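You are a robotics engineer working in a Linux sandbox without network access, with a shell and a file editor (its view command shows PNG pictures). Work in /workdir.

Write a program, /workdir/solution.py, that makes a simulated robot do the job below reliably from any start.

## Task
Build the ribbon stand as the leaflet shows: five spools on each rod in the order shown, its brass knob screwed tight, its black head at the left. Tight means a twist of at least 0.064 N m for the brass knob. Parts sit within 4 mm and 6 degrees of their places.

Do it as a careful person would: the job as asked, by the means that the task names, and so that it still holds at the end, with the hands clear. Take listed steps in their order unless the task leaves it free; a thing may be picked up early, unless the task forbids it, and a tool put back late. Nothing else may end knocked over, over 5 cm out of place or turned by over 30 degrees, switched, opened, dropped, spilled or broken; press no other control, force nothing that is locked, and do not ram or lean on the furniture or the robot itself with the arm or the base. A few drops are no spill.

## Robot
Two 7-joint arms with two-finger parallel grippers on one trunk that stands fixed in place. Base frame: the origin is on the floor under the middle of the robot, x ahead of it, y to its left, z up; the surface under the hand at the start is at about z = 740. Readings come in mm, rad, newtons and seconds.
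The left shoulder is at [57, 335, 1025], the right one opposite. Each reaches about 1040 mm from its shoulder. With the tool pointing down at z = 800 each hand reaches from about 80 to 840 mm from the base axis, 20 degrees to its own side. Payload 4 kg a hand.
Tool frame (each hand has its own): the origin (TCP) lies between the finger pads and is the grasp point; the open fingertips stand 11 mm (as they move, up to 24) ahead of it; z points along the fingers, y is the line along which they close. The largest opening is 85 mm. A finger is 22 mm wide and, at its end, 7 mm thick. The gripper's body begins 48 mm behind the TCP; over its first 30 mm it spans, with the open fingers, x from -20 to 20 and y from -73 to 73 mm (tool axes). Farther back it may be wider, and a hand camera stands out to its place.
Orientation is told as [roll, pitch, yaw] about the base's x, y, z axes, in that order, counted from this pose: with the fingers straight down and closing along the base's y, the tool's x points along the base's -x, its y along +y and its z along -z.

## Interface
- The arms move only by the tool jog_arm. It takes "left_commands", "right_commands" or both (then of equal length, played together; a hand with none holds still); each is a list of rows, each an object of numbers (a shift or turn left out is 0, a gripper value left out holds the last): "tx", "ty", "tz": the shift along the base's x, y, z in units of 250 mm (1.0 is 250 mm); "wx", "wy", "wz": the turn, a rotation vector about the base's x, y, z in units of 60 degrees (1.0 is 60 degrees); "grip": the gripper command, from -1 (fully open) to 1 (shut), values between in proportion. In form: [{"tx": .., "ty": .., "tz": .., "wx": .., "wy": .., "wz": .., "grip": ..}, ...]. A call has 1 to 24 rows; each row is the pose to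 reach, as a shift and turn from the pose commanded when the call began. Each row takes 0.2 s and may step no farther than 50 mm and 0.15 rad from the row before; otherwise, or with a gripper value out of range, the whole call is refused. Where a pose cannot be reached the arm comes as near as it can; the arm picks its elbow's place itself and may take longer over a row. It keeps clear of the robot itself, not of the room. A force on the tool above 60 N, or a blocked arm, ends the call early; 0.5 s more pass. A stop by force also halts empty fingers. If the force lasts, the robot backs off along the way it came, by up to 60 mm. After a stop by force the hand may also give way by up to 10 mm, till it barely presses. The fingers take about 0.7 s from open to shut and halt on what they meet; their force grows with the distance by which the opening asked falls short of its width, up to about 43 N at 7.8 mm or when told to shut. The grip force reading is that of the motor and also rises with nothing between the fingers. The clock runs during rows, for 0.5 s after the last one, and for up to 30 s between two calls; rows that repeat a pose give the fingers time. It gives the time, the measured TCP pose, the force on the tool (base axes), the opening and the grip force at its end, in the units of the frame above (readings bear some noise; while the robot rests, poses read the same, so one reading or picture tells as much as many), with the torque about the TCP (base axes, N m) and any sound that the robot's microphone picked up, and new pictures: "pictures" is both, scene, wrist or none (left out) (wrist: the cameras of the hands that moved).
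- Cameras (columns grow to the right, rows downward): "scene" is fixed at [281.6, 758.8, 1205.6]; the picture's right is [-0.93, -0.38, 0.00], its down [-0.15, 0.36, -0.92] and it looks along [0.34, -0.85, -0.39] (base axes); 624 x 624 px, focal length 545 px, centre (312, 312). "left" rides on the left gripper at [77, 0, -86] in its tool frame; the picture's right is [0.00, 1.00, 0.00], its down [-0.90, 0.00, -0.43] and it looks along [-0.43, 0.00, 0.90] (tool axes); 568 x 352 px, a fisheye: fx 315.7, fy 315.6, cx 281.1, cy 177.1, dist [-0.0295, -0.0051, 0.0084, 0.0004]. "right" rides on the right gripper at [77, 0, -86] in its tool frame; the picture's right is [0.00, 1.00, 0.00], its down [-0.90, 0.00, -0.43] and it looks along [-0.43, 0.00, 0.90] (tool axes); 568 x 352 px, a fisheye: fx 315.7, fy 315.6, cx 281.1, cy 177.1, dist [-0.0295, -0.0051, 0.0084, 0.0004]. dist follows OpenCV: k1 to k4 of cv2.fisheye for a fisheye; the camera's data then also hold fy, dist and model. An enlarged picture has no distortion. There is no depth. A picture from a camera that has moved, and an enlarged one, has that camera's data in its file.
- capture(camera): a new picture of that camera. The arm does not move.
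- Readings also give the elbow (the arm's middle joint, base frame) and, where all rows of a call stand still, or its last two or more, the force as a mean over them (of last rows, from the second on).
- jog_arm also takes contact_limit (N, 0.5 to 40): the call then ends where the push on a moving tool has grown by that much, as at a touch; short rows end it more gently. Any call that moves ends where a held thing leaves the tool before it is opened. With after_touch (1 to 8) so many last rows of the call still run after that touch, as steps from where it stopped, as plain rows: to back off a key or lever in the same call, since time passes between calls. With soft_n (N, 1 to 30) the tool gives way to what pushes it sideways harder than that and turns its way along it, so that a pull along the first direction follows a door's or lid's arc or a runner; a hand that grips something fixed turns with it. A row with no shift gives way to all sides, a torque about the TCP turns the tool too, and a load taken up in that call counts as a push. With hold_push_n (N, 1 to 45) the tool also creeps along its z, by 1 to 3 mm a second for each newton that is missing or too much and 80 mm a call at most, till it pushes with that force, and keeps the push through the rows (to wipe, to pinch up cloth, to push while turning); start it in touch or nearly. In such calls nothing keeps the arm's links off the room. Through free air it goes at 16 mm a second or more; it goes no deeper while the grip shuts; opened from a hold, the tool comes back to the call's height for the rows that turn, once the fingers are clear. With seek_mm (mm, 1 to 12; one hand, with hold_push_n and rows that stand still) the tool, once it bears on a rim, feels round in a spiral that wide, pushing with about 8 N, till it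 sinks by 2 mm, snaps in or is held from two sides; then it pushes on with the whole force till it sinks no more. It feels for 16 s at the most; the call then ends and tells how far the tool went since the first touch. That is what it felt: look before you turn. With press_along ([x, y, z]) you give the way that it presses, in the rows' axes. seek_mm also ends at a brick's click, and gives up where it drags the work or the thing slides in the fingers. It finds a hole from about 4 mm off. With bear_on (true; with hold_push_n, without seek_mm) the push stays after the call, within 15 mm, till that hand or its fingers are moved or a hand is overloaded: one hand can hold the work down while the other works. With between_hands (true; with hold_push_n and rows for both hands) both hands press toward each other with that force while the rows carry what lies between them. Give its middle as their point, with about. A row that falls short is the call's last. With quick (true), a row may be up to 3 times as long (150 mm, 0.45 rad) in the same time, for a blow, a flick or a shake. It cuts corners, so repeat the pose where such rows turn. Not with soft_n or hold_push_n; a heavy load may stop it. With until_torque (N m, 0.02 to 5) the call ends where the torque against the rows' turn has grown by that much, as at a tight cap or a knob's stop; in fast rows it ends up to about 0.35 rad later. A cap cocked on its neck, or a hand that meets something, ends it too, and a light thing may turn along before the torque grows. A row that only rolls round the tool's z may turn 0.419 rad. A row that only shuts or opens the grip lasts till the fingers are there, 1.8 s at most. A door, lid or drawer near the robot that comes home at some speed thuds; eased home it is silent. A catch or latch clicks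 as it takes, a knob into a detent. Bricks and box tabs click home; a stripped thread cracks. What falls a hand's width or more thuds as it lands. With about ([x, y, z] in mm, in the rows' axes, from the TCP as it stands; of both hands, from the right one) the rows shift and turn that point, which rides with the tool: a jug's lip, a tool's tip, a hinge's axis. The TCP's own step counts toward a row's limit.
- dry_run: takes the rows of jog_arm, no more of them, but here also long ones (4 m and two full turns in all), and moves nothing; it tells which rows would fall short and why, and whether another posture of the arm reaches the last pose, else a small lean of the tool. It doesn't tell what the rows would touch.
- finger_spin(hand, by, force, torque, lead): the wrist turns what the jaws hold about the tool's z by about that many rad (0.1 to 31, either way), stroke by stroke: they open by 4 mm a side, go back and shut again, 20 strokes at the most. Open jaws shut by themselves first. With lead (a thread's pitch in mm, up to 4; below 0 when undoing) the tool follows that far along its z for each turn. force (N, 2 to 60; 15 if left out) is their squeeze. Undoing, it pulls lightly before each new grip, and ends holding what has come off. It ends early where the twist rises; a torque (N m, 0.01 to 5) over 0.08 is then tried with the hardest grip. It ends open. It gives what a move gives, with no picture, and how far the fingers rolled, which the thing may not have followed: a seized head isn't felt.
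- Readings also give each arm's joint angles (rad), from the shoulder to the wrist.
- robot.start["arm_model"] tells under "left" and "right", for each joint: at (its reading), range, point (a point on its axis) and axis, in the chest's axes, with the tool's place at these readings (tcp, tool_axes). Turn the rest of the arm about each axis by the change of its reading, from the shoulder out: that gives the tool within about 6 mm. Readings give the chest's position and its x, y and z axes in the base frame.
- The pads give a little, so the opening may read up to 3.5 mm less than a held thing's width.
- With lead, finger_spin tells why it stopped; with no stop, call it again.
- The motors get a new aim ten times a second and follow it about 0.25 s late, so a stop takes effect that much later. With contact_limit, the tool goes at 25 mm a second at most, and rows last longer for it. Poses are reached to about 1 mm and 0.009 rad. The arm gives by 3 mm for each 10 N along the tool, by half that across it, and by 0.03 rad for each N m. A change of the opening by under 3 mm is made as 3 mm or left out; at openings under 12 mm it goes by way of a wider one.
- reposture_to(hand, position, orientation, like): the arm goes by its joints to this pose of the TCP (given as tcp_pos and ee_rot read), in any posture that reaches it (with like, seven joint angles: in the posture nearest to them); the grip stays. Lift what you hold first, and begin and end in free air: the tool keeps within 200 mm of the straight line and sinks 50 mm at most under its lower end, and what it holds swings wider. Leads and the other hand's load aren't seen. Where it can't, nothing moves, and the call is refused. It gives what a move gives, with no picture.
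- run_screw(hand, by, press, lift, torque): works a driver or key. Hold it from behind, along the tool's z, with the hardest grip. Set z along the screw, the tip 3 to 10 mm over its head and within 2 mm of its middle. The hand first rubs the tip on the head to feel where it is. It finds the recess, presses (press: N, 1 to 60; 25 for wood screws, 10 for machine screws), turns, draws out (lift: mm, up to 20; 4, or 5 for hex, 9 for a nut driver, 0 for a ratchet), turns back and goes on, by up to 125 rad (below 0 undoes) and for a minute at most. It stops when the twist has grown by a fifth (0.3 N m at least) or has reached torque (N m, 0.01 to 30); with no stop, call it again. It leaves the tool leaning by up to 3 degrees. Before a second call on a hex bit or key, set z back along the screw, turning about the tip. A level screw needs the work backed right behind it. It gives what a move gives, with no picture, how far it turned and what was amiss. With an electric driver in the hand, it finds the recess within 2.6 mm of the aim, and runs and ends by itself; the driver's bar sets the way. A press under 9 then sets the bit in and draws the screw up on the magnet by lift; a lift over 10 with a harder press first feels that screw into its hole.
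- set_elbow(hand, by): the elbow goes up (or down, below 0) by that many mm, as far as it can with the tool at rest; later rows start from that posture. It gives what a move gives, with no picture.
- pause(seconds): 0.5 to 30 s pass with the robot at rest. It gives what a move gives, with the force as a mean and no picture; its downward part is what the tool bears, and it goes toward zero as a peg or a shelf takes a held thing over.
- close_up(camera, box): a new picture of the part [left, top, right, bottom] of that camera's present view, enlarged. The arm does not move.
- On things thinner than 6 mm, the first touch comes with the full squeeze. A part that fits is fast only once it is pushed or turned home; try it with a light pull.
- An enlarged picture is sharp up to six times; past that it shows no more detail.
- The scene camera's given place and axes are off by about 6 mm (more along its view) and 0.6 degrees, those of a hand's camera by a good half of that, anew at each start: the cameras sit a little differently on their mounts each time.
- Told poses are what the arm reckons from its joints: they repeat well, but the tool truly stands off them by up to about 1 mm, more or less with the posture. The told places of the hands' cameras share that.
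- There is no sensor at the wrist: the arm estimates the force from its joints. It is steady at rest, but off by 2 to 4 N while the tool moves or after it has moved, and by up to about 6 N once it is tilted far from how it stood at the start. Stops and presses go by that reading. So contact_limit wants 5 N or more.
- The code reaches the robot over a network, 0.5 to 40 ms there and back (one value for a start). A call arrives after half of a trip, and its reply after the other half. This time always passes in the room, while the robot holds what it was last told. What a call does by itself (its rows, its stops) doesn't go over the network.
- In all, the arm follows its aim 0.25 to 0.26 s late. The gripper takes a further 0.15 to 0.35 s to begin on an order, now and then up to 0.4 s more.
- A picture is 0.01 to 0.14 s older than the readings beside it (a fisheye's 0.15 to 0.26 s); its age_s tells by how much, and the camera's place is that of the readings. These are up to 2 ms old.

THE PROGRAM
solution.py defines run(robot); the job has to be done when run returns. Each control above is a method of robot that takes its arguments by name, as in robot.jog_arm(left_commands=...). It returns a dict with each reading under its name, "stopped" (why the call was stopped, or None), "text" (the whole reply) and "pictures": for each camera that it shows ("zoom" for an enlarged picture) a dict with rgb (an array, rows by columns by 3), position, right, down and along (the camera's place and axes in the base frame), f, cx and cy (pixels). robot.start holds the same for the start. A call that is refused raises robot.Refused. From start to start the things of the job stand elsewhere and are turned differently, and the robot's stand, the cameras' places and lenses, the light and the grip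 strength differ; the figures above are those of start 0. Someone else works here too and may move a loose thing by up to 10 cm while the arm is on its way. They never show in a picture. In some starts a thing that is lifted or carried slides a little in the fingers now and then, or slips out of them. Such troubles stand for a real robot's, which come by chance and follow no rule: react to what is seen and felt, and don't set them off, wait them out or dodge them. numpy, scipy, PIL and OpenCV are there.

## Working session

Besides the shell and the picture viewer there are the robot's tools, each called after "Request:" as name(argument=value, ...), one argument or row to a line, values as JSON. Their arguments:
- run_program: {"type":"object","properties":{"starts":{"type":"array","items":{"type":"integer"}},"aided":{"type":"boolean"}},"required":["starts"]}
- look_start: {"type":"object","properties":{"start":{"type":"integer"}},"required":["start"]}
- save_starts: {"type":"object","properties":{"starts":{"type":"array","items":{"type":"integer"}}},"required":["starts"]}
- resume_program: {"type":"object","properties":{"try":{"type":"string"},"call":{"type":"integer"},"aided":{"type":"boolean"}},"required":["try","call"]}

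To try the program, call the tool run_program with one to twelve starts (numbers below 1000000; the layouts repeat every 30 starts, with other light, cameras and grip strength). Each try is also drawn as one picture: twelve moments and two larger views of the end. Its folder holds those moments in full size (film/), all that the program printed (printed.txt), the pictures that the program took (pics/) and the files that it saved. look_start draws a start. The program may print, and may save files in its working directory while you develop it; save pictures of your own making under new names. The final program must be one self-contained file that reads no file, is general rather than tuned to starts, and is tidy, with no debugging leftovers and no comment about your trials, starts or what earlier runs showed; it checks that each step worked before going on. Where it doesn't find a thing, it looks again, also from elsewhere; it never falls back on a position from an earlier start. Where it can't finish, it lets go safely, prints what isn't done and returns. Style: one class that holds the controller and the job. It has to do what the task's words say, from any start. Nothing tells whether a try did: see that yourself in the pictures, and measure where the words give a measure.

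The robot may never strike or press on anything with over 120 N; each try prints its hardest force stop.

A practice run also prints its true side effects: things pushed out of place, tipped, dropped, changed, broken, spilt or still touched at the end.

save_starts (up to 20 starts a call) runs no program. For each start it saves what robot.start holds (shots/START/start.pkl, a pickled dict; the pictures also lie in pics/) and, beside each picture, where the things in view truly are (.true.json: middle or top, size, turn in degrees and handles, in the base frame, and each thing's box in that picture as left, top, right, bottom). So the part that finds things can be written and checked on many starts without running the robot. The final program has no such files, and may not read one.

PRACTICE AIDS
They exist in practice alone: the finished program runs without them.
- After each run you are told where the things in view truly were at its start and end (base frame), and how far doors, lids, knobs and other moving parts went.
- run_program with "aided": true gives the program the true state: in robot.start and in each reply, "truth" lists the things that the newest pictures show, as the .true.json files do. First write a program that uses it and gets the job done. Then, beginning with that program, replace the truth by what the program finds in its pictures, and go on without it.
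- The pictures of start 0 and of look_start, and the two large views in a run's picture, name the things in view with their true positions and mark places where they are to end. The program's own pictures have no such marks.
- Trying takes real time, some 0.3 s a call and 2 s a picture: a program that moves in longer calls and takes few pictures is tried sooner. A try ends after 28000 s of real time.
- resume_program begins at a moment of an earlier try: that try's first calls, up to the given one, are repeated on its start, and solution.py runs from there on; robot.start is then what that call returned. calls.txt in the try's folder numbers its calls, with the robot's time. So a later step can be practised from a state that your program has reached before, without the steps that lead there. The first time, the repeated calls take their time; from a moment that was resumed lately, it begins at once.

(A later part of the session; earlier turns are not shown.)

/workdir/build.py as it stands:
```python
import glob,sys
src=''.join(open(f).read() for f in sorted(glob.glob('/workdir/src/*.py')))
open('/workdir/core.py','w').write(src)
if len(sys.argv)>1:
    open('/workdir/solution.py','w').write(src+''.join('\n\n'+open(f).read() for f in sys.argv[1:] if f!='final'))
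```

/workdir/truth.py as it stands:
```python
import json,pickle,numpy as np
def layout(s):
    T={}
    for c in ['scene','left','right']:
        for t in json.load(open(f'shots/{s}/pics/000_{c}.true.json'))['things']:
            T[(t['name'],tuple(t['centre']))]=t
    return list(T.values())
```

```bash
cd /workdir; cut -c1-260 runs/018_start7/log.txt
```

```text
   1    4.6     l n20 err [-0.2  0.5 -0.3] [-2 -2 -1] p [ 560  220 1040] q [ 0.5  0.5  0.3  1.2  0.   1.5 -1.8] ez 1387 F [1.1, 0.1, -0.4] Tz 0.08 w 85.2 left joints allow a turn about the tool's z of: [5.411, -2.094] | right joints allow a turn about the tool
   1    4.6     r n20 err [ 0.2 -0.2  0. ] [ 0 -3  2] p [ 560 -220 1040] q [ 0.3  0.4  0.3  1.4 -0.3  1.3  1.2] ez 1406 F [1.3, 0.8, 0.3] Tz -0.09 w 85.2 left joints allow a turn about the tool's z of: [5.411, -2.094] | right joints allow a turn about the tool
   2    8.3     l n16 err [0.1 0.  0.2] [ 3 -6  0] p [ 650  220 1040] q [ 0.2  0.4 -0.1  1.4  0.2  0.9 -0.3] ez 1410 F [-0.8, 0.1, 2.2] Tz 0.07 w 85.2 left joints allow a turn about the tool's z of: [3.84, -3.665] | right joints allow a turn about the tool's z
   2    8.3     r n16 err [-0.1  0.   0.5] [4 2 1] p [ 650 -220 1040] q [ 0.6  0.5  0.6  1.5 -0.3  0.9  0. ] ez 1401 F [-0.1, -0.5, 0.3] Tz -0.25 w 85.2 left joints allow a turn about the tool's z of: [3.84, -3.665] | right joints allow a turn about the tool's
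   3   10.8     l n10 err [-0.1  0.3  0.3] [-4  0  0] p [ 420  220 1040] q [ 0.3 -0.1 -0.1  2.1  0.2  0.8 -0.6] ez 1444 F [-0.4, 0.6, 2.1] Tz 0.06 w 85.2 left joints allow a turn about the tool's z of: [3.665, -2.443] | right joints allow a turn about the tool
   3   10.8     r n10 err [-0.1 -0.1 -0.5] [4 2 1] p [ 420 -220 1040] q [ 1.1 -0.1  0.6  2.1  0.4  0.8 -0.7] ez 1443 F [1.8, 0.2, 0.6] Tz -0.2 w 85.2 left joints allow a turn about the tool's z of: [3.665, -2.443] | right joints allow a turn about the tool's z
   4   13.2     l n9 err [ 0.  -0.1  0.1] [2 2 2] p [ 400  520 1040] q [-0.1  0.1  0.5  1.8 -0.2  1.1  0.7] ez 1443 F [0.0, 0.6, 0.9] Tz 0.07 w 85.2 left joints allow a turn about the tool's z of: [2.443, -3.84]
   5   15.5     r n9 err [-0.6 -0.2 -0.5] [-3 -3 -4] p [ 399 -520 1040] q [ 1.4 -0.4  1.6  1.8  0.3  1.1  0.2] ez 1421 F [0.6, 0.8, -0.2] Tz -0.35 w 85.2 right joints allow a turn about the tool's z of: [3.665, -3.665]
   5   15.5 mount {'left': (array([-0.3,  0.8,  4.5]), array([ 3.7, -2.3,  1.8])), 'right': (array([ 2.4,  0.2, -2.4]), array([-6.4, -1. , -0.6]))}
   5   15.5 detect [('base', [486, 22, 758], np.float64(1.0)), ('panel', [729, 121, 762], np.float64(1.0)), ('rod', [433, 291, 740], np.float64(1.0)), ('knob', [540, 353, 740], np.float64(1.0)), ('panel', [702, 174, 762], np.float64(1.0)), ('rod', [499, 209, 7
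   5   15.5 > set_panel -67
   5   15.5 > take panel right cost 1.03 tilt 40
   6   31.3     r n24 err [-37.4 -77.  140.8] [ -9  67 -52] p [ 671   33 1040] q [ 3.1 -1.   1.6  1.3  1.5  1.2 -0.9] ez 1253 F [0.0, -0.6, 0.4] Tz -0.09 w 29.5 right hand out of reach, approached as far as the arm can: row 17 (row 17: joint 1 at its end (1 is
   6   31.3 > start_afresh .
   7   32.0     r n2 err [  1.3  -2.  -18.7] [7 2 1] p [ 672   31 1051] q [ 3.1 -1.   1.6  1.3  1.5  1.2 -0.9] ez 1257 F [1.1, -0.7, 0.1] Tz -0.21 w 29.5 right hand out of reach, approached as far as the arm can: row 1 (row 1: joint 1 at its end (1 is at the s
   8   42.4     r  p [ 696   84 1070] q [ 0.5  0.7 -0.3  1.1  0.4  0.8 -0.4] ez 1356 F [0.8, 0.3, -0.2] Tz -0.23 w 29.5 
   9   44.5     r n8 err [-0.2  0.1  0.9] [1 1 8] p [708 110 900] q [ 0.6  0.9 -0.1  1.3  0.5  0.4 -0.5] ez 1299 F [0.5, 0.0, 0.7] Tz -0.22 w 29.5 right joints allow a turn about the tool's z of: [3.665, -4.014]
   9   44.5   fit v8 edges 312 share 0.9 d [ 1.  -0.9 -0.5] [ 0  0 -3]
   9   44.5   TRUTH panel est-true [-1.  -1.3  0. ] yaw -62.6 -63.0 tilt 0.0 0
  10   47.5     r n7 err [ 0.4 -0.6 -1.1] [ 0  3 -6] p [743 126 851] q [ 0.6  1.  -0.1  1.1  0.5  0.4 -0.5] ez 1249 F [-0.1, 0.3, 1.7] Tz -0.15 w 29.5 right joints allow a turn about the tool's z of: [3.491, -4.014]
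  11   48.6     r n1 err [-0.2  0.3  0.7] [0 0 0] p [742 126 852] q [ 0.6  1.  -0.1  1.1  0.5  0.4 -0.5] ez 1250 F [-0.1, 0.1, 1.4] Tz -0.12 w 8.8 right joints allow a turn about the tool's z of: [3.491, -4.014]
  12   49.7     r n3 err [ 0.1 -0.3  0.3] [ 1  1 -1] p [743 126 892] q [ 0.6  1.  -0.2  1.1  0.5  0.5 -0.5] ez 1267 F [0.4, -0.5, -1.0] Tz -0.24 w 8.8 right joints allow a turn about the tool's z of: [3.491, -3.84]
  13   52.6     r n12 err [-0.   0.1 -0.1] [-1  2  1] p [505  88 884] q [ 1.4  0.8  0.5  1.7  0.6  0.5 -1.5] ez 1331 F [0.5, 0.1, 0.7] Tz -0.18 w 8.8 right joints allow a turn about the tool's z of: [2.443, -5.061]
  13   52.6   fit v9 edges 312 share 0.99 d [0.  0.5 1.1] [0 0 0]
  13   52.6   TRUTH panel est-true [ 0.3 -1.2 -0.4] yaw -93.3 -93.0 tilt 0.1 0
  13   52.6   fit v9 edges 454 share 0.98 d [ 0.8  0.3 -0.2] [0 0 1]
  13   52.6   TRUTH base est-true [-1.  -0.5 -0.2] yaw -93.3 -93.0 tilt 0.0 0
  13   52.6 > lower . 19
  14   53.4     r n1 err [-0.2 -0.3 -0.2] [-1  2  0] p [504  88 883] q [ 1.4  0.7  0.5  1.7  0.6  0.5 -1.5] ez 1331 F [0.5, -0.3, 0.4] Tz -0.15 w 8.8 right joints allow a turn about the tool's z of: [2.269, -5.061]
  15   54.3     r n2 err [-0.7  0.8 -0.6] [ 3 -5  0] p [503  89 868] q [ 1.4  0.8  0.5  1.7  0.6  0.5 -1.6] ez 1321 F [1.1, -0.1, 0.0] Tz -0.21 w 8.8 right joints allow a turn about the tool's z of: [2.793, -5.061]
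  16   55.6     r n4 err [ 1.1 -0.5  0.9] [-3  2 -2] p [505  87 850] q [ 1.4  0.8  0.5  1.7  0.6  0.4 -1.6] ez 1311 F [0.5, -0.3, 1.5] Tz -0.13 w 8.8 right joints allow a turn about the tool's z of: [2.793, -5.061]
  16   55.6 < lower 0.9
  16   55.6 > back_off .
  17   56.7     r n1 err [ 0.  -0.1  0. ] [0 0 0] p [505  87 850] q [ 1.4  0.8  0.5  1.7  0.6  0.4 -1.6] ez 1311 F [0.4, -0.4, 2.7] Tz -0.11 w 29.5 right joints allow a turn about the tool's z of: [2.793, -5.061]
  18   58.2     r n5 err [ 0.2  0.6 -0.1] [2 0 1] p [467  90 896] q [ 1.5  0.7  0.5  1.7  0.6  0.6 -1.6] ez 1343 F [1.1, -0.8, -0.3] Tz -0.32 w 29.5 right joints allow a turn about the tool's z of: [1.396, -5.061]
  18   58.2   fit v10 edges 766 share 0.88 d [ 0.2  0.1 -0.3] [ 0  0 -4]
  18   58.2   TRUTH base est-true [-0.9 -0.7 -0.5] yaw -93.5 -93.0 tilt 0.0 0
  18   58.2 > set_panel 67
  18   58.2 > take panel left cost 0.51 tilt 20
  19   63.3     r n22 err [-0.6 -0.2 -0.2] [ 3 -5  2] p [ 399 -520 1040] q [ 1.4 -0.3  1.7  1.8  0.2  1.1  0.3] ez 1429 F [0.8, 0.0, 0.0] Tz -0.19 w 29.5 right joints allow a turn about the tool's z of: [3.665, -3.665]
  20   67.6     l n19 err [-0.1 -0.1 -0.6] [ 3 -1 -1] p [697 172 909] q [ 0.6  0.8  0.4  1.2 -0.   0.9 -0.8] ez 1320 F [0.5, -0.8, 0.9] Tz 0.18 w 29.5 left joints allow a turn about the tool's z of: [4.363, -2.793]
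  20   67.6   fit v11 edges 312 share 0.99 d [-0.7  0.1  0.3] [0 0 0]
  20   67.6   TRUTH panel est-true [-0.5  0.9  0.8] yaw -62.6 -63.0 tilt 0.0 0
  21   70.5     l n7 err [ 0.3  0.1 -0.5] [2 1 0] p [715 182 853] q [ 0.5  0.9  0.4  1.2 -0.1  0.8 -0.7] ez 1290 F [-0.1, -0.5, 0.8] Tz 0.19 w 29.5 left joints allow a turn about the tool's z of: [4.363, -2.793]
  22   71.6     l n1 err [-0.1  0.   0.5] [-1 -3 -1] p [715 182 853] q [ 0.5  0.9  0.4  1.2 -0.1  0.8 -0.7] ez 1291 F [0.0, -0.2, 1.2] Tz 0.17 w 8.8 left joints allow a turn about the tool's z of: [4.363, -2.793]
  23   72.7     l n3 err [0.1 0.  0.3] [-6  7 -1] p [715 182 894] q [ 0.5  0.8  0.4  1.2 -0.1  0.9 -0.7] ez 1305 F [-0.4, -1.9, 0.6] Tz 0.15 w 8.8 left joints allow a turn about the tool's z of: [4.363, -2.793]
  24   76.8     l n18 err [-0.9  0.3  0.1] [-4  0 -1] p [496 -46 884] q [ 1.   0.6  0.3  1.6  0.1  0.7 -0.8] ez 1364 F [0.1, 0.2, 1.2] Tz 0.02 w 8.8 left joints allow a turn about the tool's z of: [4.538, -3.142]
  24   76.8   fit v12 edges 312 share 0.93 d [-0.6 -0.2  1.3] [ 0 -4  0]
  24   76.8   TRUTH panel est-true [-1.2  0.8 -0.3] yaw -93.5 -94.0 tilt 0.3 1
  24   76.8   fit v12 edges 766 share 0.84 d [-1.9  0.1 -0.8] [ 0  0 -3]
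  24   76.8   TRUTH base est-true [-0.7  1.2 -1.4] yaw -93.7 -93.0 tilt 0.0 0
  24   76.8 > lower . 19
  25   77.6     l n1 err [ 0.8 -0.4 -0.6] [ 3 -4  4] p [498 -45 883] q [ 1.   0.6  0.3  1.6  0.1  0.7 -0.8] ez 1363 F [0.2, 0.1, 1.8] Tz 0.1 w 8.8 left joints allow a turn about the tool's z of: [4.538, -3.142]
  26   78.5     l n2 err [-0.4 -0.2  0.5] [ 3 -4  2] p [497 -45 869] q [ 1.   0.7  0.3  1.6  0.1  0.6 -0.9] ez 1358 F [0.0, 0.3, 1.6] Tz 0.11 w 8.8 left joints allow a turn about the tool's z of: [4.712, -3.142]
  27   79.8     l n4 err [ 0.9  0.3 -0.4] [-1  6 -5] p [498 -45 849] q [ 1.   0.7  0.3  1.6  0.1  0.6 -0.8] ez 1350 F [-0.5, 0.5, 0.7] Tz 0.13 w 9.2 left joints allow a turn about the tool's z of: [4.712, -3.142]
  27   79.8 < lower -0.3
  27   79.8 > back_off .
  28   81.1     l n1 err [-0.3  0.3  0. ] [ 0 -2  0] p [498 -44 849] q [ 1.   0.7  0.3  1.6  0.1  0.6 -0.8] ez 1350 F [-0.3, -0.1, 1.1] Tz 0.16 w 29.5 left joints allow a turn about the tool's z of: [4.712, -3.142]
  29   82.6     l n5 err [-0.6 -0.2  0.6] [0 0 0] p [477 -43 906] q [ 1.   0.6  0.3  1.6  0.1  0.7 -0.9] ez 1379 F [-0.6, -0.7, 0.8] Tz 0.12 w 29.5 left joints allow a turn about the tool's z of: [4.538, -3.142]
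  29   82.6   fit v13 edges 1078 share 0.88 d [ 0.5 -0.1 -0.1] [0 0 1]
  29   82.6   TRUTH base est-true [-0.8  0.7 -1.5] yaw -93.6 -93.0 tilt 0.0 0
  29   82.6 > thread rod red
  29   82.6 > take red right cost 1.15 tilt 42
  30   87.1     l n19 err [ 0.1  0.1 -0.3] [ 2 -1  4] p [ 400  520 1040] q [ 0.2  0.1  0.9  1.8 -0.2  1.1  0.8] ez 1442 F [0.6, 0.0, 0.8] Tz -0.06 w 29.5 left joints allow a turn about the tool's z of: [2.269, -4.712]
  31   91.8     r n21 err [-0.4 -0.5 -0.2] [-2  2 -5] p [ 693 -211  806] q [ 3.1 -1.1  2.3  1.7  1.8  1.2 -2.1] ez 1225 F [0.6, 0.3, 1.1] Tz -0.36 w 72.0 right joints allow a turn about the tool's z of: [0.873, -5.061]
  31   91.8   fit v14 edges 100 share 1.0 d [ 0.3 -0.1  0.4] [0 0 0]
  31   91.8   TRUTH red est-true [-0.9 -0.8  0.4] yaw -30.0 111.0 tilt 0.0 0
  32   94.6     r n6 err [ 0.7 -0.   0.1] [-1  4  4] p [ 726 -229  766] q [ 3.  -1.2  2.3  1.6  1.9  1.1 -2.1] ez 1188 F [0.4, 0.9, 2.0] Tz -0.19 w 72.0 right joints allow a turn about the tool's z of: [1.745, -5.061]
  33   96.3     r n1 err [0.1 0.  0.3] [0 0 0] p [ 726 -229  766] q [ 3.  -1.2  2.3  1.6  1.9  1.1 -2.1] ez 1188 F [0.4, 0.9, 2.1] Tz -0.19 w 53.2 right joints allow a turn about the tool's z of: [1.745, -5.061]
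  34   97.5     r n3 err [0.  0.1 0. ] [0 0 0] p [ 726 -229  806] q [ 3.  -1.1  2.3  1.6  1.8  1.2 -2. ] ez 1216 F [0.7, 0.4, 0.4] Tz -0.43 w 53.2 right joints allow a turn about the tool's z of: [1.047, -5.061]
  35  100.4     r n22 err [ 215.3 -286.6   -0.7] [ -43  122 -750] p [588 -46 931] q [ 3.1 -1.1  1.6  1.8  1.7  1.6 -1.7] ez 1208 F [1.1, -0.7, 0.4] Tz -0.08 w 53.2 right hand out of reach, approached as far as the arm can: row 10 (row 10: joint 1 at its end (1
  35  100.4 > start_afresh .
  36  101.9     r n5 err [ 0.1 -0.6  0.9] [1 0 1] p [ 588  -47 1071] q [ 3.1 -0.9  1.4  1.5  1.6  1.7 -1.5] ez 1278 F [0.8, -0.2, 0.3] Tz -0.4 w 53.2 right joints allow a turn about the tool's z of: [1.571, -4.538]
  36  101.9 SETBACK the robot refused a move (it found no way there; nothing moved)
  36  101.9 Traceback (most recent call last):
  File "solution.py", line 634, in obey
    self.reading = control(**arguments)
                   ~~~~~~~^^^^^^^^^^^^^
  File "solution.py", line 1002, in wrapped
    r=control(**k); s.calls+=1; s.reading=r
           ~~~~~~~~~~~~^^
Refused: it found no way there; nothing moved

The above exception was the direct cause of the following exception:

Traceback (most recent call last):
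  File "solution.py", line 1064, in run
    try: s.build()
         ~~~~~~~^^
  File "solution.py", line 983, in build
    self.thread(rod, colour)
    ~~~~~~~~~~~^^^^^^^^^^^^^
  File "solution.py", line 1054, in f
    try: r=getattr(RibbonStand,name)(s,*a,**k)
           ~~~~~~~~~~~~~~~~~~~~~~~~~^^^^^^^^^^
  File "solution.py", line 925, in thread
    self.confirm(rod, self.carry(raised(plan.goal, rise) @ pose((-75, 0, 0))))
                      ~~~~~~~~~~^^^^^^^^^^^^^^^^^^^^^^^^^^^^^^^^^^^^^^^^^^^^^
  File "solution.py", line 1036, in carry
    v=RibbonStand.carry(s,*a,**k); s.against_truth(s.held.thing,v); return v
  File "solution.py", line 876, in carry
    view = self.travel(T @ inverse(self.held.T), look=True)
  File "solution.py", line 698, in travel
    self.start_afresh(goal)
    ~~~~~~~~~~~~~~~~~^^^^^^
  File "solution.py", line 1054, in f
    try: r=getattr(RibbonStand,name)(s,*a,**k)
           ~~~~~~~~~~~~~~~~~~~~~~~~~^^^^^^^^^^
  File "solution.py", line 711, in start_afresh
    self.obey(self.robot.reposture_to, hand=hand, position=T[:3, 3].tolist(), orientation=angles.tolist(),
    ~~~~~~~~~^^^^^^^^^^^^^^^^^^^^^^^^^^^^^^^^^^^^^^^^^^^^^^^^^^^^^^^^^^^^^^^^^^^^^^^^^^^^^^^^^^^^^^^^^^^^^
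  File "solution.py", line 1014, in obey
    RibbonStand.obey(s,wrapped,**kw)
    ~~~~~~~~~~~~~~~~^^^^^^^^^^^^^^^^
  File "solution.py", line 636, in obey
    raise self.Setback(f"the robot refused a move ({refusal})") from refusal
<run_path>.RibbonStand.Setback: the robot refused a move (it found no way there; nothing moved)

  36  101.9 END real 151
```

```bash
cd /workdir; tail -14 runs/018_start10/log.txt | head -3 >/dev/null; grep -n -A14 "take panel" runs/018_start10/log.txt | cut -c1-240; echo; grep -A14 "take panel" runs/018_start0/log.txt | cut -c1-240; echo; grep -B6 -A8 "> cap" runs/018_start12/log.txt | cut -c1-240
```

```text
12:   5   15.2 > take panel right cost 1.23 tilt 30
13-   6   30.6     r n21 err [0.3 0.5 0.6] [ 3  3 -2] p [722 -83 906] q [ 0.7  0.8  0.4  1.3  0.   0.7 -0.7] ez 1311 F [0.5, 0.0, 0.3] Tz -0.01 w 29.5 right joints allow a turn about the tool's z of: [2.967, -4.363]
14-   6   30.6   fit v8 edges 312 share 0.89 d [ 0.3 -0.6 -0.1] [ 0  0 -1]
15-   6   30.6   TRUTH panel est-true [0.2 0.4 0.4] yaw -101.5 -101.0 tilt 0.0 0
16-   7   33.6     r n6 err [ 0.1 -0.9 -0.5] [ 1 -4 -2] p [751 -90 852] q [ 0.6  0.9  0.4  1.2  0.   0.6 -0.7] ez 1274 F [-0.7, 0.2, 0.3] Tz -0.01 w 29.5 right joints allow a turn about the tool's z of: [2.967, -4.363]
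17-   8   34.9     r n1 err [-0.1  0.1  0. ] [0 0 0] p [751 -90 852] q [ 0.6  0.9  0.4  1.2  0.   0.6 -0.7] ez 1274 F [-0.6, 0.4, 0.1] Tz -0.03 w 8.8 right joints allow a turn about the tool's z of: [2.967, -4.363]
18-   9   36.0     r n3 err [-0.4  1.  -0.4] [0 0 0] p [750 -89 892] q [ 0.6  0.9  0.4  1.2  0.   0.7 -0.7] ez 1291 F [-0.9, 0.7, -1.0] Tz 0.01 w 8.8 right joints allow a turn about the tool's z of: [2.967, -4.363]
19-  10   40.6     r n20 err [ 0.4 -0.4  0.5] [-2  3 -2] p [432 -95 884] q [-0.4  0.6 -0.8  2.1 -0.1  0.4  1.2] ez 1376 F [0.2, 0.7, 0.6] Tz 0.14 w 8.8 right joints allow a turn about the tool's z of: [5.236, -3.142]
20-  10   40.6   fit v9 edges 312 share 0.76 d [-5.5  0.   2.5] [ 0 65  0]
21-  10   40.6   TRUTH panel est-true [-0.  -3.8  1.2] yaw -7.5 -8.0 tilt 3.6 6
22-  10   40.6   fit v9 edges 454 share 0.98 d [ 0.4 -0.6  0.3] [ 0  0 -1]
23-  10   40.6   TRUTH base est-true [ 0.6 -0.5  0.3] yaw -7.4 -7.0 tilt 0.0 0
24-  10   40.6 > lower . 19
25-  11   41.5     r n1 err [-0.1  0.5 -0.2] [ 3 -6  0] p [433 -90 883] q [-0.2  0.5 -0.7  2.  -0.1  0.4  1.2] ez 1386 F [-0.3, 2.0, 0.6] Tz 0.04 w 8.8 right joints allow a turn about the tool's z of: [5.061, -3.142]
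26-  12   42.4     r n2 err [-0.  -0.8 -0.1] [-6 -3 -1] p [433 -92 872] q [-0.2  0.6 -0.7  2.  -0.1  0.4  1.2] ez 1383 F [-0.3, 1.0, 0.2] Tz 0.04 w 8.8 right joints allow a turn about the tool's z of: [5.061, -3.142]

   5   15.4 > take panel right cost 1.00 tilt 50
   6   31.6     r n24 err [ 0.5  1.2 -0.1] [ 1  7 -1] p [646 130 892] q [ 1.2  1.   0.5  1.2  0.6  0.6 -1.5] ez 1254 F [0.2, 0.7, -1.1] Tz 0.04 w 29.9 right joints allow a turn about the tool's z of: [2.443, -4.887]
   7   32.5     r n2 err [-0.  -0.3 -0.3] [ 3  0 -2] p [646 129 891] q [ 1.2  1.   0.5  1.2  0.6  0.6 -1.6] ez 1254 F [0.1, 1.4, -2.3] Tz -0.01 w 29.9 right joints allow a turn about the tool's z of: [2.443, -4.887]
   7   32.5   fit v8 edges 312 share 0.9 d [ 0.1  0.1 -0.3] [0 0 1]
   7   32.5   TRUTH panel est-true [-0.1 -0.   0.2] yaw -97.2 -97.0 tilt 0.0 0
   8   35.5     r n6 err [-0.   0.3  0.3] [ 3  0 -4] p [692 123 853] q [ 1.1  1.1  0.5  1.1  0.6  0.6 -1.5] ez 1217 F [0.8, 0.0, -2.1] Tz 0.11 w 29.9 right joints allow a turn about the tool's z of: [2.443, -4.887]
   9   36.6     r n1 err [ 0.1 -0.1 -0.1] [-4 -3  7] p [692 123 853] q [ 1.1  1.1  0.5  1.1  0.6  0.6 -1.5] ez 1217 F [0.9, -0.7, -1.8] Tz 0.11 w 8.7 right joints allow a turn about the tool's z of: [2.443, -4.887]
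  10   37.7     r n3 err [-0.7 -0.4  0.2] [ 0  2 -1] p [691 123 893] q [ 1.1  1.   0.5  1.1  0.6  0.6 -1.5] ez 1241 F [1.6, 1.8, -3.6] Tz -0.11 w 8.7 right joints allow a turn about the tool's z of: [2.443, -4.712]
  11   40.0     r n9 err [ 0.9  0.  -0.2] [-1  1 -1] p [719  40 884] q [ 1.   0.9  0.6  1.5  0.7  0.  -1.3] ez 1285 F [-0.1, 1.0, -1.6] Tz -0.04 w 8.7 right joints allow a turn about the tool's z of: [5.411, -5.061]
  11   40.0   fit v9 edges 312 share 0.98 d [ 0.1 -0.6 -0.4] [ 0 -7  0]
  11   40.0   TRUTH panel est-true [-1.4  0.1  0.7] yaw -79.7 -80.0 tilt 0.4 0
  11   40.0   fit v9 edges 454 share 1.0 d [ 0.1 -0.6 -0.1] [0 0 1]
  11   40.0   TRUTH base est-true [-1.2 -0.6 -0.1] yaw -79.6 -80.0 tilt 0.0 0
  11   40.0 > lower . 19
  12   40.8     r n1 err [ 0.1 -0.3  0.3] [-1  0 -3] p [718  39 884] q [ 1.   0.9  0.6  1.5  0.7  0.  -1.3] ez 1283 F [0.0, 1.5, -1.7] Tz -0.21 w 8.7 right joints allow a turn about the tool's z of: [5.411, -6.283]
--
  16   46.2 > take panel left cost 1.24 tilt 50
  17   51.4     r n22 err [-0.4  0.3  0.1] [4 2 4] p [ 400 -520 1040] q [-0.4  0.1  0.2  1.8 -0.1  1.1  0.7] ez 1443 F [0.7, 1.2, -2.4] Tz 0.1 w 30.4 right joints allow a turn about the tool's z of: [3.665, -2.443]
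  18   55.5     l n18 err [-0.2  0.9 -0.1] [1 5 7] p [653 189 892] q [ 0.6  0.6  0.4  2.1  0.1 -0.4 -0.4] ez 1366 F [-0.9, 1.1, 1.9] Tz -0.04 w 29.7 left joints allow a turn about the tool's z of: [5.76, -5.236]
  18   55.5   fit v11 edges 312 share 1.0 d [-0.2 -0.2 -0.1] [0 0 0]
  18   55.5   TRUTH panel est-true [-0.9  0.8  0.4] yaw -97.1 -97.0 tilt 0.0 0
  19   58.5     l n6 err [ 0.8 -0.4  0.5] [-8  1 -2] p [700 182 853] q [ 0.5  0.8  0.4  2.   0.2 -0.4 -0.4] ez 1328 F [-1.0, 2.3, 1.0] Tz -0.02 w 29.7 left joints allow a turn about the tool's z of: [5.76, -5.585]
  20   59.8     l n1 err [-0.3  0.  -0.1] [ 4 -6  0] p [700 182 853] q [ 0.5  0.8  0.4  2.   0.2 -0.4 -0.4] ez 1326 F [0.6, 2.0, 1.5] Tz -0.02 w 8.7 left joints allow a turn about the tool's z of: [5.76, -5.585]
  21   60.9     l n3 err [-0.3  0.1 -0.7] [0 0 0] p [699 183 893] q [ 0.5  0.7  0.4  2.   0.2 -0.3 -0.4] ez 1353 F [-1.8, 2.4, -0.9] Tz -0.17 w 8.7 left joints allow a turn about the tool's z of: [6.109, -5.934]
  22   64.9     l n17 err [ 0.3 -0.6  0.4] [ 4  4 -3] p [743 -92 884] q [ 1.1  1.2  0.8  1.   0.   0.6 -1.1] ez 1189 F [-0.6, 0.9, -0.2] Tz 0.08 w 8.7 left joints allow a turn about the tool's z of: [4.712, -2.443]
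  22   64.9   fit v12 edges 312 share 0.97 d [ 0.2 -0.4 -0.4] [ 0 -9  0]
  22   64.9   TRUTH panel est-true [-1. -0.  0.] yaw -79.7 -80.0 tilt 0.7 0
  22   64.9   fit v12 edges 766 share 0.91 d [-0.4  0.2 -0.7] [0 0 5]
  22   64.9   TRUTH base est-true [-0.6 -0.5 -1.2] yaw -79.3 -80.0 tilt 0.0 0
  22   64.9 > lower . 19
  23   65.7     l n1 err [-0.8  0.6 -0.5] [-3  1  1] p [743 -91 884] q [ 1.1  1.2  0.8  1.   0.   0.6 -1.1] ez 1187 F [-1.0, 1.8, -0.2] Tz 0.01 w 8.7 left joints allow a turn about the tool's z of: [4.712, -2.443]

  78  192.2 < lower 0.3
  78  192.2 > back_off .
  79  193.4     l n1 err [0.  0.  0.1] [0 0 0] p [410 244 884] q [ 1.5  0.8  1.1  2.1  0.2  0.6 -1.8] ez 1325 F [-2.3, -1.2, 2.3] Tz -0.17 w 72.3 left joints allow a turn about the tool's z of: [5.76, -2.618]
  80  194.9     l n5 err [-0.3  0.2 -0.5] [2 0 1] p [391 212 923] q [ 1.7  0.7  1.1  2.1  0.2  0.8 -1.8] ez 1345 F [-1.7, -0.7, 1.3] Tz -0.16 w 72.3 left joints allow a turn about the tool's z of: [5.585, -0.175]
  80  194.9   fit v28 edges 608 share 0.88 d [-0.4 -0.   0.3] [0 0 0]
  80  194.9   TRUTH rod est-true [-0.7  0.6  1.7] yaw 0.0 -163.0 tilt 0.0 0
  80  194.9 > cap rod
  80  194.9 > take knob left cost 0.56 tilt 0
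  81  198.6     l n15 err [0.2 0.2 0.4] [-1  3 -3] p [513 356 812] q [ 0.   0.6  0.2  1.8 -0.1  0.7 -0.2] ez 1361 F [0.0, 1.2, 1.4] Tz 0.0 w 45.2 left joints allow a turn about the tool's z of: [4.363, -3.665]
  81  198.6   fit v29 edges 128 share 0.66 d [ 0.2 -0.9  0.3] [0 0 0]
  81  198.6   TRUTH knob est-true [33.5 51.   0.3] yaw 20.0 7.0 tilt 0.0 0
  82  200.8     l n5 err [-0.2 -0.2 -0.3] [-2  5 -3] p [513 355 772] q [ 0.   0.7  0.1  1.8 -0.2  0.6 -0.1] ez 1340 F [-1.5, 0.9, 1.5] Tz 0.03 w 45.2 left joints allow a turn about the tool's z of: [4.363, -3.665]
  83  202.4     l n1 err [-0.1 -0.2  0. ] [0 1 7] p [513 355 772] q [ 0.   0.7  0.1  1.8 -0.2  0.6 -0.1] ez 1340 F [-1.9, 1.1, 1.1] Tz 0.02 w 27.6 left joints allow a turn about the tool's z of: [4.363, -3.665]
  84  203.6     l n3 err [0.4 0.6 0.2] [ 0 -4  0] p [514 355 812] q [ 0.   0.6  0.2  1.8 -0.1  0.7 -0.2] ez 1361 F [-1.7, 0.4, -0.3] Tz -0.11 w 0.0 left joints allow a turn about the tool's z of: [4.363, -3.665] | stopped in row 3 (left han
  84  203.6 SETBACK the knob slipped out of the fingers
```

```bash
cd /workdir && wc -l src/*.py dev.py build.py off.py && cat src/00_head.py
```

```text
  361 src/00_head.py
  137 src/10_eyes.py
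  103 src/12_find.py
  119 src/15_arms.py
   59 src/20_plan.py
  211 src/30_job.py
   75 dev.py
    5 build.py
   37 off.py
 1107 total
"""Builds the ribbon stand of the leaflet: two panels, two rods with five spools each, two knobs.

Lengths are in mm and poses are 4 x 4 matrices in the robot's base frame. A round part has its
origin in the middle of its underside and z along its axis. The base has its origin in the middle
of its top, x to the right and y to the rear; a panel has the same axes, with its origin between
the shoulders that rest on the base.
"""
from functools import lru_cache
from types import SimpleNamespace

import cv2
import numpy as np
from scipy.ndimage import map_coordinates
from scipy.optimize import least_squares
from scipy.spatial.transform import Rotation

TABLE = 740.0
BENCH = ((330, 960), (-680, 620))
UP = np.array([0.0, 0.0, 1.0])
SIDE = {"left": 1, "right": -1}
UPPER_ARM, FOREARM, HAND = 421.0, 314.0, 310.0

# The leaflet: for each rod its name, the height and depth of its notches, and its spools from the head on.
ROWS = [("front", (-40, 51), ("red", "orange", "yellow", "green", "teal")),
        ("rear", (40, 106), ("black", "blue", "purple", "pink", "white"))]

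# Colours of the ribbons, as multiples of the mat's red, green and blue.
RIBBONS = {
    "red": (1.22, 0.42, 0.45), "orange": (1.34, 0.86, 0.54), "yellow": (1.32, 1.18, 0.56),
    "green": (0.54, 0.94, 0.53), "teal": (0.39, 0.88, 0.95), "black": (0.41, 0.39, 0.41),
    "blue": (0.46, 0.57, 1.12), "purple": (0.82, 0.46, 1.02), "pink": (1.32, 0.97, 1.15),
    "white": (1.33, 1.28, 1.35),
}


# ---- Poses

def pose(p=(0, 0, 0), turn=(0, 0, 0)):
    T = np.eye(4)
    T[:3, :3], T[:3, 3] = Rotation.from_rotvec(turn).as_matrix(), p
    return T


def yawed(x, y, z, yaw):
    return pose((x, y, z), (0, 0, yaw))


def aimed(p, tilt, bearing=0.0):
    """The tool at p, pointing down and tilted by so many degrees toward the bearing, where its camera is."""
    return yawed(*p, bearing) @ pose(turn=(0, -np.radians(tilt), 0)) @ pose(turn=(np.pi, 0, 0))


def raised(T, height):
    return pose(height * UP) @ T


def drawn_back(T, distance):
    return T @ pose(-distance * UP)


def apply(T, points):
    return np.asarray(points, float) @ np.swapaxes(T[..., :3, :3], -1, -2) + (
        T[:3, 3] if T.ndim == 2 else T[..., None, :3, 3])


def inverse(T):
    return np.linalg.inv(T)


def turn_between(A, B):
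    return Rotation.from_matrix(B[:3, :3] @ A[:3, :3].T).as_rotvec()


def length(v):
    return np.linalg.norm(v, axis=-1)


def apart(A, B):
    return length(A[..., :3, 3] - B[..., :3, 3])


def unit(v):
    return v / np.maximum(length(v), 1e-9)[..., None]


def heading(v):
    return np.arctan2(v[..., 1], v[..., 0])


def wrap(angle):
    return (angle + np.pi) % (2 * np.pi) - np.pi


def straight(A, B, pitch=40.0):
    """Poses on the straight way from A to B, without A."""
    turn = turn_between(A, B)
    count = int(max(apart(A, B) / pitch, length(turn) / 0.13)) + 1
    return [pose(A[:3, 3] + s * (B - A)[:3, 3], s * turn) @ pose(-A[:3, 3]) @ A
            for s in np.arange(1, count + 1) / count]


SPINS = np.array([yawed(0, 0, 0, np.radians(a)) for a in range(0, 360, 10)])


# ---- Shapes
# A solid is (pose, half sizes, round). An edge sample is (point, tangent, the normals of its two faces),
# a flank sample is (point on a cylinder's axis, axis, a radius).

def circle(radius, count=24):
    a = np.arange(count) * 2 * np.pi / count
    return radius * np.c_[np.cos(a), np.sin(a), 0 * a]


def rings(radii, z):
    return np.concatenate([circle(r, 16) + z * UP for r in radii])


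def grid(xs, ys, zs=0.0):
    return np.stack(np.meshgrid(xs, ys, zs, indexing="ij"), -1).reshape(-1, 3).astype(float)


def box(xs, ys, zs):
    span = np.array([xs, ys, zs], float)
    return pose(span.mean(1)), np.ptp(span, axis=1) / 2, False


def drum(radius, low, high):
    return box((-radius, radius), (-radius, radius), (low, high))[:2] + (True,)


def placed(T, solids):
    return [(T @ P, half, is_round) for P, half, is_round in solids]


def gap(solids, points, beyond=30.0):
    """Distance from each point to the nearest solid, below zero inside it, and no more than beyond."""
    flat = points.reshape(-1, 3)
    least = np.full(len(flat), beyond)
    x, y, z = np.ascontiguousarray(flat.T)
    for T, half, is_round in solids:
        mid, span = T[:3, 3], np.abs(T[:3, :3]) @ half + beyond
        near = np.flatnonzero(z < mid[2] + span[2])
        near = near[(np.abs(x[near] - mid[0]) < span[0]) & (np.abs(y[near] - mid[1]) < span[1])]
        if len(near):
            q = np.abs((flat[near] - mid) @ T[:3, :3])
            q = np.c_[length(q[:, :2]), q[:, 2]] - half[1:] if is_round else q - half
            least[near] = np.minimum(least[near], length(np.maximum(q, 0)) + np.minimum(q.max(1), 0))
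    return least.reshape(points.shape[:-1])


def skin(solids, pitch=11.0):
    """Points all over the surface of these solids."""
    points = []
    for T, half, is_round in solids:
        lattice = grid(*[np.linspace(-1, 1, int(2 * h / pitch) + 2) for h in half])
        lattice = lattice[np.abs(lattice).max(1) == 1]
        if is_round:
            lattice[:, :2] = unit(lattice[:, :2]) * np.abs(lattice[:, :2]).max(1, keepdims=True)
        points.append(apply(T, lattice * half))
    return np.concatenate(points)


def rim(radius, z, face=1, wall=True, count=32):
    out = circle(1, count)
    normal = 0 * out + face * UP
    return np.stack([radius * out + z * UP, np.cross(UP, out), normal, out if wall else normal], 1)


def line(a, b, first, second=None, pitch=4.0, inset=1.5):
    a, b = np.array(a, float), np.array(b, float)
    along = np.linspace(inset, length(b - a) - inset, max(2, int(length(b - a) / pitch)))
    return np.array([[a + s * unit(b - a), unit(b - a), first, first if second is None else second] for s in along])


def rectangle(x, y, half_x, half_y, z=0.0, face=1, wall=False, inset=1.5):
    corners = np.array([(1, -1, 0), (1, 1, 0), (-1, 1, 0), (-1, -1, 0)]) * (half_x, half_y, 0) + (x, y, z)
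    return np.concatenate([line(a, b, face * UP, np.cross(unit(b - a), UP) if wall else None, inset=inset)
                           for a, b in zip(corners, np.roll(corners, -1, 0))])


def shape(solids, edges=(), flanks=()):
    return SimpleNamespace(
        solids=solids, edges=np.concatenate([np.zeros((0, 4, 3)), *edges]),
        flanks=np.reshape([[z * UP, UP, (radius, 0, 0)] for radius, low, high, pitch in flanks
                           for z in np.arange(low, high, pitch)], (-1, 3, 3)))


def shape_of(thing):
    """A thing's shape, with all that is mounted on it."""
    own = SHAPES["white spool" if thing.name == "white" else thing.kind]
    whole = SimpleNamespace(**vars(own))
    for part in thing.parts:
        inner = shape_of(part)
        whole.solids = whole.solids + placed(part.T, inner.solids)
        for name in ("edges", "flanks"):
            samples = getattr(inner, name) @ part.T[:3, :3].T
            samples[:, 0] += part.T[:3, 3]
            setattr(whole, name, np.concatenate([getattr(whole, name), samples]))
    return whole


def panel_shape():
    right = np.array([1.0, 0, 0])
    corners = np.array([(0, y, z) for y, z in (
        (-64, 0), (-64, 69), (-50.5, 69), (-47.5, 65), (-47.5, 44), (-32.5, 44), (-32.5, 65), (-29.5, 69),
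        (-13.5, 69), (18, 123), (29.5, 123), (32.5, 119), (32.5, 99), (47.5, 99), (47.5, 119), (50.5, 123),
        (64, 123), (64, 0))])
    normals = np.cross(right, unit(np.diff(corners, axis=0)))
    faces = [line(a + 4.5 * s * right, b + 4.5 * s * right, s * right, n)
             for a, b, n in zip(corners, corners[1:], normals) for s in (-1, 1)]
    across = [line(c - 4.5 * right, c + 4.5 * right, m, n, pitch=1.5)
              for c, m, n in zip(corners[1:], normals, normals[1:])]
    blocks = [box((-4.5, 4.5), ys, zs) for ys, zs in (
        ((-64, 64), (0, 44)), ((-64, -48.5), (0, 69)), ((-31.5, 64), (0, 69)), ((18, 64), (0, 99)),
        ((18, 31.5), (0, 123)), ((48.5, 64), (0, 123)), ((-48, 48), (-16, 0)))]
    slope = pose((0, 14.3, 89), (-0.528, 0, 0)), np.array([4.5, 14, 31]), False
    return shape(blocks + [slope], faces + across)


def finger_edges(s):
    seen = unit(np.array([1, -0.3 * s, -1]))
    return [line((x, s * y, -25), (x, s * y, 5), seen, pitch=2) for x, y in ((-11, 42.6), (11, 44), (11, 49.1))] + [
        line((-6, s * 42.6, 10.5), (6, s * 42.6, 10.5), seen, pitch=1),
        line((10.3, s * 43.1, 7.9), (10.3, s * 48.6, 7.9), seen, pitch=0.5, inset=0.5)]


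def hand_solids(opening):
    """Body, camera, wrist and then the fingers with their linkage, in the tool's frame."""
    tip, w = 24 - 13 * (opening / 85) ** 2.6, opening / 2
    solids = [box((-22, 22), (-42, 42), (-130, -55)), box((-56, -20), (-25, 25), (-112, -68)),
              box((20, 105), (-20, 20), (-125, -88)), box((20, 95), (-48, 48), (-175, -135)),
              drum(47, -360, -130)]
    for s in (-1, 1):
        solids += [box((-11, 11), (s * w, s * (w + 7)), (tip - 38, tip)),
                   box((-9, 9), (s * (w + 5), s * (w + 13)), (tip - 40, tip - 14)),
                   box((-14, 14), (s * (w + 2), s * (w + 24)), (tip - 62, tip - 40)),
                   box((-20, 20), (s * 10, s * (56 + opening / 5)), (-100, tip - 60))]
    return solids


@lru_cache(maxsize=None)
def hand_skin(opening):
    solids = hand_solids(opening)
    points = skin(solids)
    return points[gap(solids, points) > -1]


SLOTS = [(x, y, half) for x in (-67, 67) for y, half in ((25, 23.5), (-38, 10.5))]
SPOOL_RIMS = [rim(27, 22), rim(6, 22, wall=False, count=16)]
SHAPES = {
    "spool": shape([drum(27, 0, 22)], SPOOL_RIMS + [rim(21.5, 22, wall=False), rim(10.7, 22, wall=False, count=20)]),
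    "white spool": shape([drum(27, 0, 22)], SPOOL_RIMS),
    "knob": shape([drum(12, 0, 3), drum(6.5, 3, 16), drum(13.8, 16, 27), drum(12.5, 27, 28)],
                  [rim(12.5, 28), rim(13.7, 16, -1), rim(12, 3), rim(12, 0, -1)], [(6.5, 5, 15, 3), (13.8, 17, 27, 2)]),
    "rod": shape([drum(19, 0, 12), drum(7, 12, 25), drum(12, 25, 28), drum(5, 28, 142), drum(3, 142, 152)],
                 [rim(18.6, 11.7), rim(18.8, 0.2, -1), rim(12, 28), rim(2.1, 152, count=12)],
                 [(19, 2, 11, 2), (5, 30, 140, 4), (2.9, 143, 150, 1.5)]),
    "base": shape([box((-95, 95), (-75, 75), (-18, 0))],
                  [rectangle(x, y, 5, half) for x, y, half in SLOTS]
                  + [rectangle(0, -62.3, 30, 8), rectangle(0, 0, 95, 75, wall=True, inset=10),
                     rectangle(0, 0, 95, 75, -18, -1, wall=True, inset=10)]),
    "panel": panel_shape(),
    "groove": shape([box((-19, 19), (-60, 60), (-22, 8))]),
    "hand": shape([]),
    "fingers": shape([], finger_edges(-1) + finger_edges(1)),
}


# ---- Looks

def ramp(value, low, high):
    return np.clip((value - low) / (high - low), 0, 1)


def trait(name, colours):
    red, blue = colours[..., 0], colours[..., 2]
    warmth = (red - blue) / (red + blue + 0.1)
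    if name == "light":
        return np.minimum(colours.min(-1), 1.4)
    if name == "dark":
        return ramp(colours.max(-1), 0.8, 0.6) * ramp(np.abs(warmth), 0.2, 0.1)
    if name == "brass":
        return np.maximum(ramp(warmth, 0.04, 0.12), ramp(colours.min(-1), 1.15, 1.25))
    return ramp(warmth, -0.05, -0.2) if name == "blue" else ramp(warmth, 0.05, 0.13)


def on_panel(points, xs=(0,)):
    return np.array([(x, y, z + 22) for x in xs for y, z in points], float)


PANEL_WOOD = [(56, 116), (24, 116), (58, 92), (38, 92), (10, 92), (-22, 62), (-56, 62), (0, 62), (30, 62), (58, 62)]
PANEL_AIR = [(-12, 92), (-35, 92), (-58, 92), (0, 116), (-25, 116), (-56, 116), (74, 116), (74, 62), (-74, 62)]

# How each part can lie: its pose over the table, whether its yaw shows, the least score of a find, and the
# marks that it is found by, as (trait, weight, points over the table).
LIES = {
    "base": [(pose(18 * UP), True, 0.9, [
        ("wood", 1, np.r_[grid([-84, -45, 0, 45, 84], [-40, 0, 35, 66], 18), grid([-84, -50, 50, 84], [-66], 18)]),
        ("wood", -0.7, np.r_[grid([-106, 106], [-60, -20, 20, 60], 18), grid([-80, -30, 30, 80], [-86, 86], 18)]),
        ("dark", 0.3, grid([-67, 67], [-38, 10, 25, 40], 18)),
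        ("blue", 0.6, grid([-26, -13, 0, 13, 26], [-62], 18))])],
    "panel": [(pose(22 * UP), True, 0.7, [
        ("solid wood", 1, on_panel(PANEL_WOOD)), ("solid wood", -0.5, on_panel(PANEL_WOOD, (-16, 16))),
        ("solid wood", -0.5, on_panel(PANEL_AIR)), ("dark", 0.8, grid([-13, 13], [-50, -25, 0, 25, 50], 30)),
        ("dark", -0.4, grid([-13, 13], [-72, 72], 30))])],
    "spool": [(pose(), False, 0.4, [("light", 1, rings([8.3], 22)), ("light", -1, rings([0, 2.5], 22)),
                                    ("light", 0.5, rings([24], 22)), ("light", -0.5, rings([31], 22))])],
    "rod": [(pose(), False, 0.35, [("dark", 1, rings([11, 16], 10)), ("dark", -1, rings([24, 29], 10))])],
    "knob": [(pose(), False, 0.45, [("brass", 1, rings([4, 10], 28)), ("brass", -1, rings([22, 27], 28))])],
}


# ---- Grasps

def grasp(tool, width, opening, run_in, cost=0.0):
    """The tool's pose on a part, the width that it grips, its opening before and the length of its approach."""
    return SimpleNamespace(tool=tool, width=width, opening=opening, run_in=run_in, cost=cost)


GRASPS = {
    "spool": [grasp(aimed((-4, 0, 25), 42), 53, 72, 55)],
    "knob": [grasp(aimed((0, 0, 32), 0), 27.5, 45, 40)],
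    "panel": [grasp(aimed((0, 15, 91), tilt, np.pi / 2), 9, 30, 60, abs(tilt - 10) / 100)
              for tilt in range(-30, 51, 10)],
    "rod": [grasp(aimed((-4, 0, 124), tilt), 10, 36, 50) for tilt in (30, 55)],
    "loaded rod": [grasp(aimed((-4, 0, 90), tilt), 53, 72, 55, abs(tilt - 70) / 100) for tilt in (60, 70, 80, 88)],
}


class RibbonStand:
    """The controller of both arms and their cameras, and the job."""

    class Setback(Exception):
        """A step didn't go as it should."""

    def __init__(self, robot):
        self.robot = robot
        self.reading = robot.start
        chest = pose(robot.start["chest position"])
        chest[:3, :3] = np.transpose(robot.start["chest axes"])
        self.shoulder = {hand: apply(chest, (60, 335 * side, 0)) for hand, side in SIDE.items()}
        self.mount = {hand: pose() for hand in SIDE}
        self.mat = {}
        names = [("base", "base"), *[(kind, kind) for kind in ("panel", "rod", "knob")] * 2,
                 *[("spool", colour) for colour in RIBBONS]]
        self.things = [SimpleNamespace(kind=kind, name=name, T=None, parts=[]) for kind, name in names]
        self.hand = "left"
        self.held = None

    def tool(self, hand):
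        T = pose(self.reading[hand + "_tcp_pos"])
        T[:3, :3] = Rotation.from_euler("xyz", self.reading[hand + "_ee_rot"]).as_matrix() * (-1, 1, -1)
        return T

    def opening(self, hand):
        return self.reading[hand + "_width"]

    def solids(self, *left_out):
        """All that is known to stand on the table."""
        return [solid for thing in self.things if thing.T is not None and not any(thing is t for t in left_out)
                for solid in placed(thing.T, shape_of(thing).solids)]
```

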